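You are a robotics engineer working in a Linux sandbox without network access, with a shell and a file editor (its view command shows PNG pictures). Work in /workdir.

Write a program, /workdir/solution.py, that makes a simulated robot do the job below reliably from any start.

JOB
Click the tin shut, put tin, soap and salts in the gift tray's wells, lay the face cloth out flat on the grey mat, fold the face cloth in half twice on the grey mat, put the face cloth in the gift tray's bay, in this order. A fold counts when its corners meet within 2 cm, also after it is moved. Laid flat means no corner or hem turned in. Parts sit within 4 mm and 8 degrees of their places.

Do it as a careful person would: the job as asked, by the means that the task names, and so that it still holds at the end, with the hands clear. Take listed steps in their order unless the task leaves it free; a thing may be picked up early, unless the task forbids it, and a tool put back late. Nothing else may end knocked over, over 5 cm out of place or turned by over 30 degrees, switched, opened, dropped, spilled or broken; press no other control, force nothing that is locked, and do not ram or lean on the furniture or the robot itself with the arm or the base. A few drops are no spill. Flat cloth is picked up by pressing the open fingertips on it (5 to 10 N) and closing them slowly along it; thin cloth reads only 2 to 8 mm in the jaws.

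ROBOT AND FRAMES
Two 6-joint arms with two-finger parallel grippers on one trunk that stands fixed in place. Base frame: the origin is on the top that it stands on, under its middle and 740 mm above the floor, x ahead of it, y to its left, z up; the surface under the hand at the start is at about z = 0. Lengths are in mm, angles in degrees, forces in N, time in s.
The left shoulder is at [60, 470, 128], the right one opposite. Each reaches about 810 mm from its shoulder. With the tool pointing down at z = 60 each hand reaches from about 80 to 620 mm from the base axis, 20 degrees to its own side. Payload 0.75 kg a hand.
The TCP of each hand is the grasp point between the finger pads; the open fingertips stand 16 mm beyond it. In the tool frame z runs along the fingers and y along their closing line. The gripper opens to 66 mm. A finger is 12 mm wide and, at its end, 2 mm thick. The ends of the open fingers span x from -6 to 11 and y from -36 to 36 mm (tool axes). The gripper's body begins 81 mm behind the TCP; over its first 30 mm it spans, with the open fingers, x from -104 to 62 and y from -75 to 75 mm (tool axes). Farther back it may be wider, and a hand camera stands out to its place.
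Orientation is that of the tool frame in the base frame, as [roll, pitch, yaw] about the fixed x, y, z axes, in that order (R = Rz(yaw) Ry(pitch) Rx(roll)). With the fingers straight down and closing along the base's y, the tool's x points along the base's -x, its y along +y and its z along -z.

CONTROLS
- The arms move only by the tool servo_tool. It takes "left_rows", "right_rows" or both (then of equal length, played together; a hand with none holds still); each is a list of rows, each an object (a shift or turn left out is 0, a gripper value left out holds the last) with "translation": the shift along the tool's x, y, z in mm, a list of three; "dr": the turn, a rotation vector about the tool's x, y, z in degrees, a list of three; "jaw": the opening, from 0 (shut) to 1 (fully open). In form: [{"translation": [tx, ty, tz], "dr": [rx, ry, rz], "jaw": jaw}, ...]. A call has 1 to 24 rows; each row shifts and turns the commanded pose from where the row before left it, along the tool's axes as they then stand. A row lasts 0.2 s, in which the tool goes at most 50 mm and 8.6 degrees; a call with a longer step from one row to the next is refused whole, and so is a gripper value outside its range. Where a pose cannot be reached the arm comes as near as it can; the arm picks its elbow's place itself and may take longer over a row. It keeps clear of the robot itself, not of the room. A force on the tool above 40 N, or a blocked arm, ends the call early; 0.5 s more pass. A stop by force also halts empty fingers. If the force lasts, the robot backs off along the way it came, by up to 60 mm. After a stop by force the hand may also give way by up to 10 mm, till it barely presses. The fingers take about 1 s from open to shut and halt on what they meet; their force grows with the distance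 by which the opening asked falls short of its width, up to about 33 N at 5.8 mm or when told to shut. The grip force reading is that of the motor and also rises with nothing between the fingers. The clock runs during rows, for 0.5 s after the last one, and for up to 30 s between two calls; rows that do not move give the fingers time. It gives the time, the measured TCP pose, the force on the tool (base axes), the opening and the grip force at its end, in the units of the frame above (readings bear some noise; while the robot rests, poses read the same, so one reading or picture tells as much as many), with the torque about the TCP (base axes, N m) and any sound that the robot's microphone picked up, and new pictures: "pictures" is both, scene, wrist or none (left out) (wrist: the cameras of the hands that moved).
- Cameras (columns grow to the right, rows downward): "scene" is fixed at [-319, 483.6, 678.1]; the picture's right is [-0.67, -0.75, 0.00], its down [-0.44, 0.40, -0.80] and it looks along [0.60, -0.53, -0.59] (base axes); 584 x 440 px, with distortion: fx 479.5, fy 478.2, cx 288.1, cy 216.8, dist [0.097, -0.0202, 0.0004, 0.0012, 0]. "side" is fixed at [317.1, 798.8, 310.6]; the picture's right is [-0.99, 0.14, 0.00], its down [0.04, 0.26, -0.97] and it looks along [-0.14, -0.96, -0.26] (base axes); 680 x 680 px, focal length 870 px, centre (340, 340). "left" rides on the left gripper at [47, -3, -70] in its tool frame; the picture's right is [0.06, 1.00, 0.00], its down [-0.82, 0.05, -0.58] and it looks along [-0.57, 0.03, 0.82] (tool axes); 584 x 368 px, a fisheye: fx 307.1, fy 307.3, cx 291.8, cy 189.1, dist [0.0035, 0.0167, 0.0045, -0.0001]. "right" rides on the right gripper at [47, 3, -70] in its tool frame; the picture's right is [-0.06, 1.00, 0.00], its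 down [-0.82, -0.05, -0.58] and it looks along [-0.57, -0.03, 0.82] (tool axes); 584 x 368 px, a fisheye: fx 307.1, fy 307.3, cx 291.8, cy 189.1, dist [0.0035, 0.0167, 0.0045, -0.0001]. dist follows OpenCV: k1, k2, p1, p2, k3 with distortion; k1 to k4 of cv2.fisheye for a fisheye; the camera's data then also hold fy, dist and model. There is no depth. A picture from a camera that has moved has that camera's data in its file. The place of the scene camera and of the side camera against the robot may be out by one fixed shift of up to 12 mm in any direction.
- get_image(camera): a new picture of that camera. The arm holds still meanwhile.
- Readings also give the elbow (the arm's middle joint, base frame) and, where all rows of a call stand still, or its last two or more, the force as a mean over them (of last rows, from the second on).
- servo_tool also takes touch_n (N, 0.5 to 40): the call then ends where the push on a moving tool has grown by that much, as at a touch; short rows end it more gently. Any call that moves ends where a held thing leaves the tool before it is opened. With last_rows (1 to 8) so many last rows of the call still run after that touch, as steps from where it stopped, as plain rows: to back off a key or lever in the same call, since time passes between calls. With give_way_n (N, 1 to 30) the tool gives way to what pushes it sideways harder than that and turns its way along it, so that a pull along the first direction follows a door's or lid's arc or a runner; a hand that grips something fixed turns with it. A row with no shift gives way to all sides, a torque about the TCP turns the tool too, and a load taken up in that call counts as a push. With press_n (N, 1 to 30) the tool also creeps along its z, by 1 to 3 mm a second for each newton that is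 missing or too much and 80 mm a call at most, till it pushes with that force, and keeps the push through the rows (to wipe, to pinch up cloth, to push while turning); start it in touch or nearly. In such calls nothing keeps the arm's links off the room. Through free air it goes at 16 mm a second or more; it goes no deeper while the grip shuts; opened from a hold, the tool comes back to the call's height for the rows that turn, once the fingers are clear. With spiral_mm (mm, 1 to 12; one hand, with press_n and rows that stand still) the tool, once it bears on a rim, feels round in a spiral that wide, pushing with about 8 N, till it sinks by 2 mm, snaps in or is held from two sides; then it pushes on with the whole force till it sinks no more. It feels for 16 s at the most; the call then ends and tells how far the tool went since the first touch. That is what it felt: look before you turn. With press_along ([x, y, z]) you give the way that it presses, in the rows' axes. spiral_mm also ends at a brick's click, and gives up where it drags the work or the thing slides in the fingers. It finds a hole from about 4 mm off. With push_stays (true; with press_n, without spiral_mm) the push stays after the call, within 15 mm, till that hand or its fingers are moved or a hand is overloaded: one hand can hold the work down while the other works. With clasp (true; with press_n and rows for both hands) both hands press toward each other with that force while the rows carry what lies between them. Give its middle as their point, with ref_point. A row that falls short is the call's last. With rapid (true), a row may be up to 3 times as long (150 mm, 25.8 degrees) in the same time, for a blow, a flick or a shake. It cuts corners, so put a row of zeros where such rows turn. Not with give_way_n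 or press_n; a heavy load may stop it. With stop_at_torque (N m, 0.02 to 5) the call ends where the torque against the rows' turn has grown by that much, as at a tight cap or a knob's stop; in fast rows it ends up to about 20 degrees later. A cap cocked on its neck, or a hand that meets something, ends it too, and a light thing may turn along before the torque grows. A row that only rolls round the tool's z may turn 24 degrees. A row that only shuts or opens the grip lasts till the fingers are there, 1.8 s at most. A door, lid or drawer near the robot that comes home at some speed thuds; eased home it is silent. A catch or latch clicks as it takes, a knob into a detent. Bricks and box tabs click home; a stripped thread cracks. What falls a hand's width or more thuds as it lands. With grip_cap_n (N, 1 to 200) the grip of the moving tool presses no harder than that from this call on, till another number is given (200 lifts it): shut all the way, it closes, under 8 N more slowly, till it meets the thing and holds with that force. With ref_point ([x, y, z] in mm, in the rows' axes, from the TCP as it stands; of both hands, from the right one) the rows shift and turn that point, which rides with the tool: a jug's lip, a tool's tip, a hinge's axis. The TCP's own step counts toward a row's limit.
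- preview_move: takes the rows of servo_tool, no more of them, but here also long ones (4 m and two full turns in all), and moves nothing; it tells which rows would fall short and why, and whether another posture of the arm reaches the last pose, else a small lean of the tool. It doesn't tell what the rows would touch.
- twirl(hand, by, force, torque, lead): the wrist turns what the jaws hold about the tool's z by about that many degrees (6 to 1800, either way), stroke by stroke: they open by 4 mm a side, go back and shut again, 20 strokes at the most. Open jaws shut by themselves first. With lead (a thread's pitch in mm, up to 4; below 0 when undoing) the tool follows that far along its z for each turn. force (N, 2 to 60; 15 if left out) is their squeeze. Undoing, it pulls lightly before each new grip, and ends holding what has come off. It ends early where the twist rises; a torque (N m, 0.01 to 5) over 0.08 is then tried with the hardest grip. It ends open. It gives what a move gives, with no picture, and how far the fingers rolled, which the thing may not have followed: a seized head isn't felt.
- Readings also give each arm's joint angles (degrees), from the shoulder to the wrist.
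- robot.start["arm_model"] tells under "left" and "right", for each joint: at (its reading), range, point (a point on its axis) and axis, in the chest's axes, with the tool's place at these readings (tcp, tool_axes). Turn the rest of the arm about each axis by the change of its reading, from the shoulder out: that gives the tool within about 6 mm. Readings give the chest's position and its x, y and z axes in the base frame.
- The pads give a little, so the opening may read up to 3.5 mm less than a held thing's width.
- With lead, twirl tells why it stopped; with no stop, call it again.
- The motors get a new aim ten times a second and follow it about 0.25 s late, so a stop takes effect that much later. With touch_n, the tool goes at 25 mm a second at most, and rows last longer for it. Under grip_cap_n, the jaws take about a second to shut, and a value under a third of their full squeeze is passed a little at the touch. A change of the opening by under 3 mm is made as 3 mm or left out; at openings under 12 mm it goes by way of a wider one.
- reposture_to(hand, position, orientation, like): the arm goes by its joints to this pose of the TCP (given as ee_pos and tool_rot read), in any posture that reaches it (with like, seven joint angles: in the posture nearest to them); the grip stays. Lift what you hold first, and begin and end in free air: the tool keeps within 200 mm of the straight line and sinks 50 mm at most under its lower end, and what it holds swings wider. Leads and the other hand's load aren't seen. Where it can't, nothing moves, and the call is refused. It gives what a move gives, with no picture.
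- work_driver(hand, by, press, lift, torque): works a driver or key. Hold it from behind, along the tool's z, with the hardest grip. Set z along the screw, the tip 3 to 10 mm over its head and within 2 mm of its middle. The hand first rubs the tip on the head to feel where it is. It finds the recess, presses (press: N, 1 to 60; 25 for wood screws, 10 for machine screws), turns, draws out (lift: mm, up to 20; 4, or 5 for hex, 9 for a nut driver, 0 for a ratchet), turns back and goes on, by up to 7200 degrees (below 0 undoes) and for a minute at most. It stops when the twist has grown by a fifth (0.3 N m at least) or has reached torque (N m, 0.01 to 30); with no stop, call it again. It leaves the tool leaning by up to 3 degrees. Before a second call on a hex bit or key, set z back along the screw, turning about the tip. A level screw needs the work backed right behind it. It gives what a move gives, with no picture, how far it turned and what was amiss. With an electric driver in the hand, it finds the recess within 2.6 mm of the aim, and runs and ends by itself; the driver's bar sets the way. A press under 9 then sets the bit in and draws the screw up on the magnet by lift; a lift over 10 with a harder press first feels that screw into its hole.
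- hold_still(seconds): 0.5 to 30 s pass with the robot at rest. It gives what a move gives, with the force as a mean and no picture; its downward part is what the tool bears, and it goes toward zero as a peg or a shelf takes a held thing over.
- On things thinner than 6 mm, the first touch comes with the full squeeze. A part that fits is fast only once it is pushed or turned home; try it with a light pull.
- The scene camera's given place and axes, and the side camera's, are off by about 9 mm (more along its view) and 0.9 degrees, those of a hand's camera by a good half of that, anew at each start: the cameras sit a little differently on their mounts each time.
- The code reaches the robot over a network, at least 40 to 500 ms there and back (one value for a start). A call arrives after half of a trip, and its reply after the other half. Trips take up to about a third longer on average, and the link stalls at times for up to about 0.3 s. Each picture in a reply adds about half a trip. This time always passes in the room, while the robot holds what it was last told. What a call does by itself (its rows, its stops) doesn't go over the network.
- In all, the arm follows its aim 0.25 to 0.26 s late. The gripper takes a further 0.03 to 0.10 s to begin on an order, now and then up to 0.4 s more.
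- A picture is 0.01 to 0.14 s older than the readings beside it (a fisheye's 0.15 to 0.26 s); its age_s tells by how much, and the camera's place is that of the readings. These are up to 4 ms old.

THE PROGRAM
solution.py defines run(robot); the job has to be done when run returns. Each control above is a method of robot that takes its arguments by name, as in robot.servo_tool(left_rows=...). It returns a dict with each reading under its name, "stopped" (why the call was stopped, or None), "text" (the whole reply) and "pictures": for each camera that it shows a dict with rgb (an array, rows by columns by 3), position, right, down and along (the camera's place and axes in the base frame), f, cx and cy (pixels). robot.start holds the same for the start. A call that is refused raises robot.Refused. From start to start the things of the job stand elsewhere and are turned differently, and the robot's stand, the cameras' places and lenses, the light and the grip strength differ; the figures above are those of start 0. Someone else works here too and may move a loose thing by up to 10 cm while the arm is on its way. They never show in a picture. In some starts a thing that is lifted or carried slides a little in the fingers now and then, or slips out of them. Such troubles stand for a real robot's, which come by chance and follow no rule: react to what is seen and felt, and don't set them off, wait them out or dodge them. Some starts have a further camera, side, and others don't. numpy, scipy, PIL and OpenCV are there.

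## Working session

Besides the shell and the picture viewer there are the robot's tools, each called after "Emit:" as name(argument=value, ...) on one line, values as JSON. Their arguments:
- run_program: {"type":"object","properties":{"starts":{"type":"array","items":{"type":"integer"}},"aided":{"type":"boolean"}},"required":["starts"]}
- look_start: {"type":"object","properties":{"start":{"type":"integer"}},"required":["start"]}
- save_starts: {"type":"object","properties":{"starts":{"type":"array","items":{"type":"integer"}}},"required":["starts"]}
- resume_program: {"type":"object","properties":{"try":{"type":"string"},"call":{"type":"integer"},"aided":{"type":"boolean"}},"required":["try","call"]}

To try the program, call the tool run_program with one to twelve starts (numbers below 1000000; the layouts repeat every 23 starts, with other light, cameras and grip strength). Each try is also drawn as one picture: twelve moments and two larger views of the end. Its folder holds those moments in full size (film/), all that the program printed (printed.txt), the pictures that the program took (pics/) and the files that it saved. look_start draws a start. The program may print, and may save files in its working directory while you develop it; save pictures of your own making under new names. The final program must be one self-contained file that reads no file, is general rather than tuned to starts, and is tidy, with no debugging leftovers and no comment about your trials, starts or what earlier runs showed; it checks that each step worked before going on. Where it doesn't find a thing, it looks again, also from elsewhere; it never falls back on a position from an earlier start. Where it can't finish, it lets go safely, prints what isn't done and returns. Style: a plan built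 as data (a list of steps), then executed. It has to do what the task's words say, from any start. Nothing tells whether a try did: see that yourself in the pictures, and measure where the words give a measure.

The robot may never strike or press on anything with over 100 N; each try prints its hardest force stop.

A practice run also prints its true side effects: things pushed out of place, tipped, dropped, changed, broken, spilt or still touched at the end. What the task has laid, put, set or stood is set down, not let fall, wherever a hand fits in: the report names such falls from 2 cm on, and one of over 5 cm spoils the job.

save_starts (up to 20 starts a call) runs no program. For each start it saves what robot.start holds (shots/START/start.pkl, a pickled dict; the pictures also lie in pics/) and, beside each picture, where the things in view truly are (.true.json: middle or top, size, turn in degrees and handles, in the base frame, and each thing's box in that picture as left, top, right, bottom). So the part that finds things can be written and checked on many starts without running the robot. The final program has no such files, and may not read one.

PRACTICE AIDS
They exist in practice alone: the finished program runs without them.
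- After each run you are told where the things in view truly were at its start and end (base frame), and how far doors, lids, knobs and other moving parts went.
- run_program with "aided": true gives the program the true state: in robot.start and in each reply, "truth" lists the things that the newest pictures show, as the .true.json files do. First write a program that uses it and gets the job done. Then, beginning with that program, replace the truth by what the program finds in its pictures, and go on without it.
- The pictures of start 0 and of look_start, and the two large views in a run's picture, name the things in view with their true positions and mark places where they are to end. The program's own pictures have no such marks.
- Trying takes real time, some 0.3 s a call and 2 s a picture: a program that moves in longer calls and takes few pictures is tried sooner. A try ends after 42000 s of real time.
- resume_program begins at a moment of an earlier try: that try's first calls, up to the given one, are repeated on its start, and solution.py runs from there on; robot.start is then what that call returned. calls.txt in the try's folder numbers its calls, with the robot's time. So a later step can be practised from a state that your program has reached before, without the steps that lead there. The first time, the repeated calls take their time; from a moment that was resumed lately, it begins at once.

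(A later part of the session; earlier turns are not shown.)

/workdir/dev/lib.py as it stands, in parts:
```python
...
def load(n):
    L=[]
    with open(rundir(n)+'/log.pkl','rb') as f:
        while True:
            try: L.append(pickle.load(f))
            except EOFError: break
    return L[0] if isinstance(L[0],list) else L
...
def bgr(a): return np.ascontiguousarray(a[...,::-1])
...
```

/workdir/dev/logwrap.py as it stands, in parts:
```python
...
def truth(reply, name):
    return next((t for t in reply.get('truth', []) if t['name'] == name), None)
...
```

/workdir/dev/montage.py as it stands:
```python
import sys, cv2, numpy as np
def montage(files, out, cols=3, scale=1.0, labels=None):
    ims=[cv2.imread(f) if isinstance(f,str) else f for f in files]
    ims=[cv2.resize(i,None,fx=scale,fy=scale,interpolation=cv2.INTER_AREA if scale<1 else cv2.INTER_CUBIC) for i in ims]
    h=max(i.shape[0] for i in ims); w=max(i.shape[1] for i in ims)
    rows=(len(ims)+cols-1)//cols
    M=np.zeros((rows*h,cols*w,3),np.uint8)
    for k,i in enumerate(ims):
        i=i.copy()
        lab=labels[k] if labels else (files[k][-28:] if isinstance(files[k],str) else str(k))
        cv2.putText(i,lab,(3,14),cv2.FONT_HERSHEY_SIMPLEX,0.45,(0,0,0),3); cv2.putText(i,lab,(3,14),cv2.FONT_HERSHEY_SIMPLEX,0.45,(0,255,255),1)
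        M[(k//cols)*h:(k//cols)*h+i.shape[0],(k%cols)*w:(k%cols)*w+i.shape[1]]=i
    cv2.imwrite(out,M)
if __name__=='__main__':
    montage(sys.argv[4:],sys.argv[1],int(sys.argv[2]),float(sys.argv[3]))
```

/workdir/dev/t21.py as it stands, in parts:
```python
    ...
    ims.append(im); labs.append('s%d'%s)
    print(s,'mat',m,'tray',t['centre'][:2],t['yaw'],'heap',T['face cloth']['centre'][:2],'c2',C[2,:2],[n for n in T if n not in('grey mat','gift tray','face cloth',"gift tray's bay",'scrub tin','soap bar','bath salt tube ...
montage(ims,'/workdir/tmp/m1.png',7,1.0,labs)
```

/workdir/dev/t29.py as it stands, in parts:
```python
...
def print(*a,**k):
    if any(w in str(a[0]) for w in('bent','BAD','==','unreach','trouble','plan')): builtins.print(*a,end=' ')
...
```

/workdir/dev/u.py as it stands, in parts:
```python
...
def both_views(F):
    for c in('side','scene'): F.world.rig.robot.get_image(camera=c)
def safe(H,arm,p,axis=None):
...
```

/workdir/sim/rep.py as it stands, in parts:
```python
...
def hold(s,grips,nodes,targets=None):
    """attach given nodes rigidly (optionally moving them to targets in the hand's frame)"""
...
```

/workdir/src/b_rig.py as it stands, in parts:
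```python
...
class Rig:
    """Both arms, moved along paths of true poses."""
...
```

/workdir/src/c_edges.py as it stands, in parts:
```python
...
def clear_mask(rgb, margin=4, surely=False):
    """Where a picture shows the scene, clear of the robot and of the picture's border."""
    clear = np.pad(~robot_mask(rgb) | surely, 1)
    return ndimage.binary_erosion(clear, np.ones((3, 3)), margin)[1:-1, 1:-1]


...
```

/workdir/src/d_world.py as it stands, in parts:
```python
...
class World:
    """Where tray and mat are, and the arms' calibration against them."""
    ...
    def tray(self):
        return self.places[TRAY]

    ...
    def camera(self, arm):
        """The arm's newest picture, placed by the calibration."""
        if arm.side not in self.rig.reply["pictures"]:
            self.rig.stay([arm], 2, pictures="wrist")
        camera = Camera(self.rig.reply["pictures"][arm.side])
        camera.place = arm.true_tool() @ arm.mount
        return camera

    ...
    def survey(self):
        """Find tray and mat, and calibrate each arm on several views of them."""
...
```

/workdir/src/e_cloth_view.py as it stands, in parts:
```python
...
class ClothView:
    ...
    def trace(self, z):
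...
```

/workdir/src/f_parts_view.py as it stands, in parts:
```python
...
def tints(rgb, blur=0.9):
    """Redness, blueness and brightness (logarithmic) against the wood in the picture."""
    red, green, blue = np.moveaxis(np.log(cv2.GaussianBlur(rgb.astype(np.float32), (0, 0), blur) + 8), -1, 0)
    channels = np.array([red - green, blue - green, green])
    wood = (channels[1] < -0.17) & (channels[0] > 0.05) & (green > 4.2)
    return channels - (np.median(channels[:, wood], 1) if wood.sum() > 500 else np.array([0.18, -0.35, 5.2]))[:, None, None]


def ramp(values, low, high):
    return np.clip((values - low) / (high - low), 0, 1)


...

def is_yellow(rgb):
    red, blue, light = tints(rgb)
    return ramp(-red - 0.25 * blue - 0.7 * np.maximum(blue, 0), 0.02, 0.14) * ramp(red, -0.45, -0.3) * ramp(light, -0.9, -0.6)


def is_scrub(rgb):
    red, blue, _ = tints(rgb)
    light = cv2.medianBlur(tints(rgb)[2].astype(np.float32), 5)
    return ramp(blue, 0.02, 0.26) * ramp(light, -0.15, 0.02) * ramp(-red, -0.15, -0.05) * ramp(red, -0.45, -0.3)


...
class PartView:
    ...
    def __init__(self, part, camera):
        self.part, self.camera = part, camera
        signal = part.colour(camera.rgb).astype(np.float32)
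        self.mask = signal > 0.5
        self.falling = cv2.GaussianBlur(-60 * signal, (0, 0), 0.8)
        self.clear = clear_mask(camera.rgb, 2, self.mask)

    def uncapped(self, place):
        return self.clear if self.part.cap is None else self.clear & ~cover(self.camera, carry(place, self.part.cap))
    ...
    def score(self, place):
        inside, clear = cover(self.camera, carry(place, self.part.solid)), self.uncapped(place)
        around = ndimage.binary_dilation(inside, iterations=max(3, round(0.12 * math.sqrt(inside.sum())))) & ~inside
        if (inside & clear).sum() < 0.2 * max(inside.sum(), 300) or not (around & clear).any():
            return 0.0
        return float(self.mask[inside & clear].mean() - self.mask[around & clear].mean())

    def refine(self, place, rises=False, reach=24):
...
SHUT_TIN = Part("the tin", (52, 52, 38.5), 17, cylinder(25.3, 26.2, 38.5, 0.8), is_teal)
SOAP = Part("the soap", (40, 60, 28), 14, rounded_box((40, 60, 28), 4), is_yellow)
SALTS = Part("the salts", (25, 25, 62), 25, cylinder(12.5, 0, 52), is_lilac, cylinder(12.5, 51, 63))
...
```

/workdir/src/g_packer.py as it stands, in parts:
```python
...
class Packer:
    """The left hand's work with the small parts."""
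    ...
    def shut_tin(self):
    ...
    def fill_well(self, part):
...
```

```bash
cd /workdir && cat dev/lib.py | cut -c1-200 | head -60; cat > tmp/t.py <<'E'
exec(open('/workdir/dev/lib.py').read())
ims=[];labs=[]
for s,key in ((28,'sits the soap'),(35,'sits the soap'),(35,'spot the soap 0.57'),(32,'again the soap')):
    d='/workdir/runs/035_start%d'%s; L=load(d); n=0
    for l in open(d+'/trace.txt'):
        if l.startswith('#'): n=int(l.split()[0][1:])
        if key in l: break
    i=next(i for i in range(n,-1,-1) if 'left' in (L[i]['out'].get('pictures') or {})); rgb=L[i]['out']['pictures']['left']['rgb']
    ims+=[bgr(rgb),cv2.cvtColor((is_yellow(rgb)*255).astype(np.uint8),cv2.COLOR_GRAY2BGR)]; labs+=['%d #%d'%(s,i),'']
montage(ims,'/workdir/tmp/m1.png',4,0.7,labs)
E
python3 tmp/t.py
```

```text
import os
if os.path.exists('/workdir/tmp/m1.png'): os.remove('/workdir/tmp/m1.png')
import sys,glob,pickle,json; sys.path.insert(0,'/workdir/dev')
for _f in sorted(glob.glob('/workdir/src/[a-y]_*.py')): exec(compile(open(_f).read(),_f,'exec'))
from montage import montage
np.set_printoptions(suppress=True,linewidth=200,precision=2)
def rundir(n): return glob.glob('/workdir/runs/%03d_*'%n)[0] if isinstance(n,int) else n
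def load(n):
    L=[]
    with open(rundir(n)+'/log.pkl','rb') as f:
        while True:
            try: L.append(pickle.load(f))
            except EOFError: break
    return L[0] if isinstance(L[0],list) else L
def truth(reply,name): return next((t for t in reply.get('truth',[]) if t['name']==name),None)
def bgr(a): return np.ascontiguousarray(a[...,::-1])
class FakeRobot:
    def __init__(s,start): s.start=start
def read_cal(path):
    return eval([l for l in open(path+'/trace.txt') if l.startswith('CAL')][-1][4:])
def cam_of(L,k,side,cal):
    arm=Arm(side,L[0]['out']); o,m=cal[side[0].upper()]; arm.offsets=np.array(o); arm.mount=np.array(m); arm.update(L[k]['out'])
    c=Camera(L[k]['out']['pictures'][side]); c.place=arm.true_tool()@arm.mount; return c
def draw_view(v,im=None):
    c=v.camera; im=bgr(c.rgb).copy() if im is None else im
    for p,o in zip(c.pixels(raised(v.outline,3)),v.open): 
        x,y=np.round(p).astype(int)
        if 0<=y<im.shape[0] and 0<=x<im.shape[1]: im[y,x]=(0,255,0) if o else (0,0,255)
    for k in v.corners():
        a,b=np.round(c.pixels(raised([k.point,k.inside(30)],3))).astype(int); cv2.line(im,tuple(a),tuple(b),(255,0,0),1); cv2.putText(im,'%.1f'%k.flaw,tuple(a),0,.45,(255,255,255),1)
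    return im
```

View /workdir/tmp/m1.png

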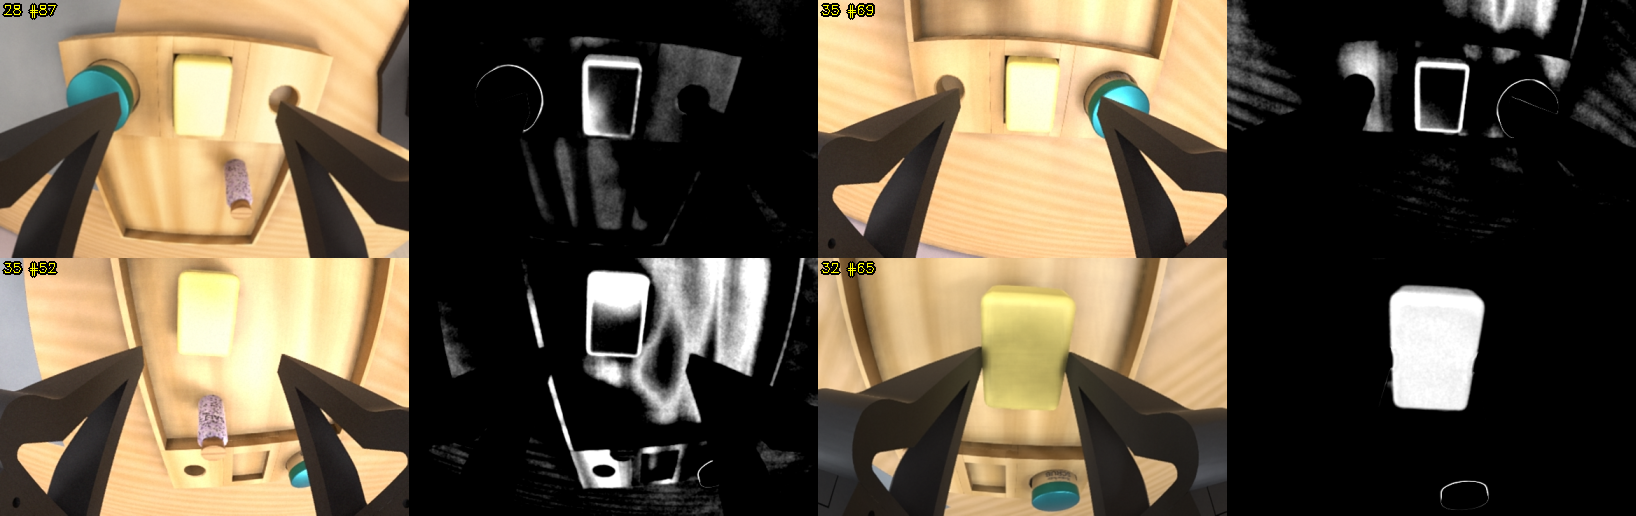

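```bash
cd /workdir && cat > tmp/t.py <<'E'
exec(open('/workdir/dev/lib.py').read())
for s,i,pts in ((28,87,dict(soap=[(295,110),(275,160),(305,170),(318,130),(290,85)],wood=[(400,130),(280,250),(230,120),(345,130)])),
                (35,69,dict(soap=[(305,110),(320,150),(285,170)],wood=[(200,90),(420,30),(250,120),(370,100)])),
                (35,52,dict(soap=[(300,40),(300,80),(295,115)],wood=[(400,60),(365,130),(470,100),(280,160),(220,60)]))):
    rgb=load('/workdir/runs/035_start%d'%s)[i]['out']['pictures']['left']['rgb']; b=cv2.GaussianBlur(rgb,(0,0),1.5)
    for k,v in pts.items(): print(s,i,k,[b[y,x].tolist() for x,y in v])
E
python3 tmp/t.py; grep -l "is_yellow\|PartView" dev/t*.py; sed -n 1,40p src/c_edges.py | head -0; grep -n -A22 "^def clear_mask" src/c_edges.py
```

```text
28 87 soap [[255, 252, 214], [255, 252, 198], [255, 252, 214], [255, 252, 219], [216, 177, 88]]
28 87 wood [[185, 154, 123], [254, 224, 162], [218, 168, 106], [241, 195, 137]]
35 69 soap [[255, 255, 226], [255, 254, 223], [254, 254, 207]]
35 69 wood [[254, 241, 172], [254, 228, 167], [252, 199, 138], [255, 225, 180]]
35 52 soap [[255, 255, 152], [254, 254, 205], [254, 254, 225]]
35 52 wood [[255, 234, 174], [255, 255, 228], [255, 239, 175], [254, 250, 188], [233, 183, 121]]
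dev/t19.py
dev/t20.py
45:def clear_mask(rgb, margin=4, surely=False):
46-    """Where a picture shows the scene, clear of the robot and of the picture's border."""
47-    clear = np.pad(~robot_mask(rgb) | surely, 1)
48-    return ndimage.binary_erosion(clear, np.ones((3, 3)), margin)[1:-1, 1:-1]
49-
50-
51-def pinkness(rgb):
52-    """About 0.4 on the face cloth, 0 on grey and below 0 on wood; made up for where red is overexposed."""
53-    red, green, blue = np.moveaxis(np.log(cv2.GaussianBlur(rgb.astype(np.float32), (0, 0), 0.8) + 8), -1, 0)
54-    overexposed = np.clip((np.exp(red) - 246) / 12, 0, 1)
55-    return np.minimum(red - 2 * green + blue, 1.5 * (red - blue)) * (1 + 2 * overexposed)
56-
57-
58-def cloth_mask(rgb):
59-    """The face cloth's pixels."""
60-    pink = (pinkness(rgb) > 0.18) & (rgb[..., 0] > 0.3 * np.percentile(rgb[..., 0], 90))
61-    return ndimage.binary_opening(pink, np.ones((2, 2)))
62-
63-
64-def cover(camera, points):
65-    """The pixels that the convex solid of these points covers."""
66-    hull = cv2.convexHull(np.round(8 * camera.pixels(points)).astype(np.int32))
67-    return cv2.fillConvexPoly(np.zeros(camera.rgb.shape[:2], np.uint8), hull, 1, shift=3) > 0
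```

```bash
cd /workdir && python3 - <<'E'
p='src/f_parts_view.py'; s=open(p).read()
s=s.replace('''def is_yellow(rgb):
    red, blue, light = tints(rgb)
    return ramp(-red - 0.25 * blue - 0.7 * np.maximum(blue, 0), 0.02, 0.14) * ramp(red, -0.45, -0.3) * ramp(light, -0.9, -0.6)
''','''def is_glare(rgb):
    """Where the picture is so overexposed that yellow and wood look alike."""
    smooth = cv2.GaussianBlur(rgb, (0, 0), 0.9)
    return (smooth[..., 0] > 251) & (smooth[..., 2] > 160)


def is_yellow(rgb):
    red, blue, light = tints(rgb)
    return (ramp(-red - 0.25 * blue - 0.7 * np.maximum(blue, 0), 0.02, 0.14) * ramp(red, -0.45, -0.3)
            * ramp(light, -0.9, -0.6) * ~is_glare(rgb))
''')
s=s.replace('''        self.clear = clear_mask(camera.rgb, 2, self.mask)
''','''        self.clear = clear_mask(camera.rgb, 2, self.mask)
        self.doubtful = is_glare(camera.rgb) & (part.colour is is_yellow)
''')
s=s.replace('''        return float(self.mask[inside & clear].mean() - self.mask[around & clear].mean())
''','''        plain = max((inside & clear & ~self.doubtful).sum(), 0.2 * (inside & clear).sum())
        return float(self.mask[inside & clear].sum() / plain - self.mask[around & clear].mean())
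''')
open(p,'w').write(s)
E
cat > dev/t31.py <<'E'
exec(open('/workdir/dev/lib.py').read())
# replay the parts' part of a logged run through the present code as far as the calls agree; prints the soap's scores
import builtins
class Replay:
    def __init__(s,L): s.L=[r for r in L[1:] if r['name']!='get_image']; s.start=L[0]['out']; s.i=0
    def __getattr__(s,name):
        def call(**kw):
            r=s.L[s.i]; s.i+=1
            if {k:len(v) for k,v in kw.items() if 'rows' in k}.keys()!={k:len(v) for k,v in r['kw'].items() if 'rows' in k}.keys() or kw.get('pictures')!=r['kw'].get('pictures'): raise EOFError
            return r['out']
        return call
def print(*a,**k):
    if 'soap' in ' '.join(map(str,a[:2])): builtins.print(*a,end=' |')
for d in sys.argv[1:]:
    builtins.print('\n',d[-10:],end=' '); R=Replay(load(d)); W=World(Rig(R)); P=Packer(W)
    try: W.survey(); P.shut_tin(); P.fill_well(SHUT_TIN); P.fill_well(SOAP)
    except (EOFError,Trouble,IndexError) as e: builtins.print('END',R.i,repr(e),end='')
E
timeout 570 python3 dev/t31.py runs/035_start28 runs/035_start35 runs/035_start34 runs/035_start29 2>&1 | sed -E 's/ +/ /g; s/spot the soap/sp/g'
```

```text
 35_start28 sp 0.80 [ 48.73 -83.73 6. ] | sp 0.96 [ 48.12 -83.05 6. ] | sp 0.96 [ 47.52 -82.19 6. ] |! again the soap | sp 0.54 [-24.1 -65.91 6. ] | sp 0.97 [-24.33 -64.43 6. ] | sp 0.97 [-24.01 -63.71 6. ] |END 75 EOFError()
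 35_start35 sp 0.00 None | sp 0.89 [ 49.64 -81.62 6. ] |END 19 EOFError()
 35_start34 sp 0.00 None | sp 0.93 [ 49.18 -82.12 6. ] |END 22 EOFError()
 35_start29 sp 0.96 [ 47.67 -82.28 6. ] | sp 0.58 [ 48.1 -81.67 6. ] | sp 0.93 [ 47.73 -82.44 6. ] |! sits the soap 0.86 [ 0.12 -1.7 2.53] -0.1 |
```

```bash
cd /workdir && python3 - <<'E'
p='src/f_parts_view.py'; s=open(p).read()
a=s.index('def is_glare'); b=s.index('def is_scrub')
s=s[:a]+'''def is_yellow(rgb):
    """In glare, yellow and wood look nearly alike; there the brighter passes for yellow, with less weight."""
    red, blue, light = tints(rgb)
    yellow = ramp(-red - 0.25 * blue - 0.7 * np.maximum(blue, 0), 0.02, 0.14) * ramp(red, -0.45, -0.3) * ramp(light, -0.9, -0.6)
    smooth = cv2.GaussianBlur(rgb.astype(np.float32), (0, 0), 0.9)
    bright = 0.62 * ramp(smooth[..., 1], 244, 251) * ramp(-smooth[..., 2], -250, -238)
    return np.where(smooth[..., 0] > 251, np.maximum(yellow * (1 - 0.55 * ramp(blue, -0.15, -0.05)), bright), yellow)


'''+s[b:]
s=s.replace('''        self.doubtful = is_glare(camera.rgb) & (part.colour is is_yellow)
''','')
s=s.replace('''        plain = max((inside & clear & ~self.doubtful).sum(), 0.2 * (inside & clear).sum())
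        return float(self.mask[inside & clear].sum() / plain - self.mask[around & clear].mean())
''','''        return float(self.mask[inside & clear].mean() - self.mask[around & clear].mean())
''')
open(p,'w').write(s)
E
cat > dev/t32.py <<'E'
exec(open('/workdir/dev/t31.py').read().split('def print')[0])
# record the soap's pictures (old classifier, so that the replay agrees) with the true place
def print(*a,**k): pass
def old(rgb):
    red, blue, light = tints(rgb)
    return ramp(-red - 0.25 * blue - 0.7 * np.maximum(blue, 0), 0.02, 0.14) * ramp(red, -0.45, -0.3) * ramp(light, -0.9, -0.6)
SOAP.colour=old
for d in sys.argv[1:]:
    R=Replay(load(d)); W=World(Rig(R)); P=Packer(W); out=[]; pic=P.picture
    def picture(hold=None,search=False):
        c=pic(hold,search); t=truth(W.rig.reply,'soap bar')
        if t and not(hold and hold.part is SOAP): out.append((R.i,c.__dict__,t['middle'],t.get('yaw',t.get('turn')),W.tray.copy()))
        return c
    P.picture=picture
    try: W.survey(); P.shut_tin(); P.fill_well(SHUT_TIN); P.fill_well(SOAP); P.fill_well(SALTS)
    except (EOFError,Trouble,IndexError) as e: builtins.print('END',R.i,repr(e),end='')
    pickle.dump(out,open('/workdir/tmp/soap_%s.pkl'%d.split('start')[1],'wb')); builtins.print(d,len(out),flush=True)
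E
(timeout 560 python3 dev/t32.py runs/035_start{23,24,26,28,29,30} &  timeout 560 python3 dev/t32.py runs/035_start{31,32,34,35,36,42}; wait) 2>&1 | tail -14
```

```text
KeyError: 'middle'
Traceback (most recent call last):
  File "/workdir/dev/t32.py", line 15, in <module>
    try: W.survey(); P.shut_tin(); P.fill_well(SHUT_TIN); P.fill_well(SOAP); P.fill_well(SALTS)
                     ~~~~~~~~~~^^
  File "/workdir/src/g_packer.py", line 282, in shut_tin
    self.find(TIN, LID, SOAP, SALTS)
    ~~~~~~~~~^^^^^^^^^^^^^^^^^^^^^^^
  File "/workdir/src/g_packer.py", line 70, in find
    camera = self.picture(search=True)
  File "/workdir/dev/t32.py", line 12, in picture
    if t and not(hold and hold.part is SOAP): out.append((R.i,c.__dict__,t['middle'],t.get('yaw',t.get('turn')),W.tray.copy()))
                                                                         ~^^^^^^^^^^
KeyError: 'middle'
```

```bash
cd /workdir && ls && wc -l src/*.py
```

```text
dev
pics
runs
shots
sim
solution.py
src
start0
tmp
   290 src/a_base.py
    86 src/b_rig.py
   230 src/c_edges.py
   249 src/d_world.py
   162 src/e_cloth_view.py
   146 src/f_parts_view.py
   362 src/g_packer.py
   239 src/h_hands.py
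   222 src/i_folder.py
    56 src/z_plan.py
  2042 total
```

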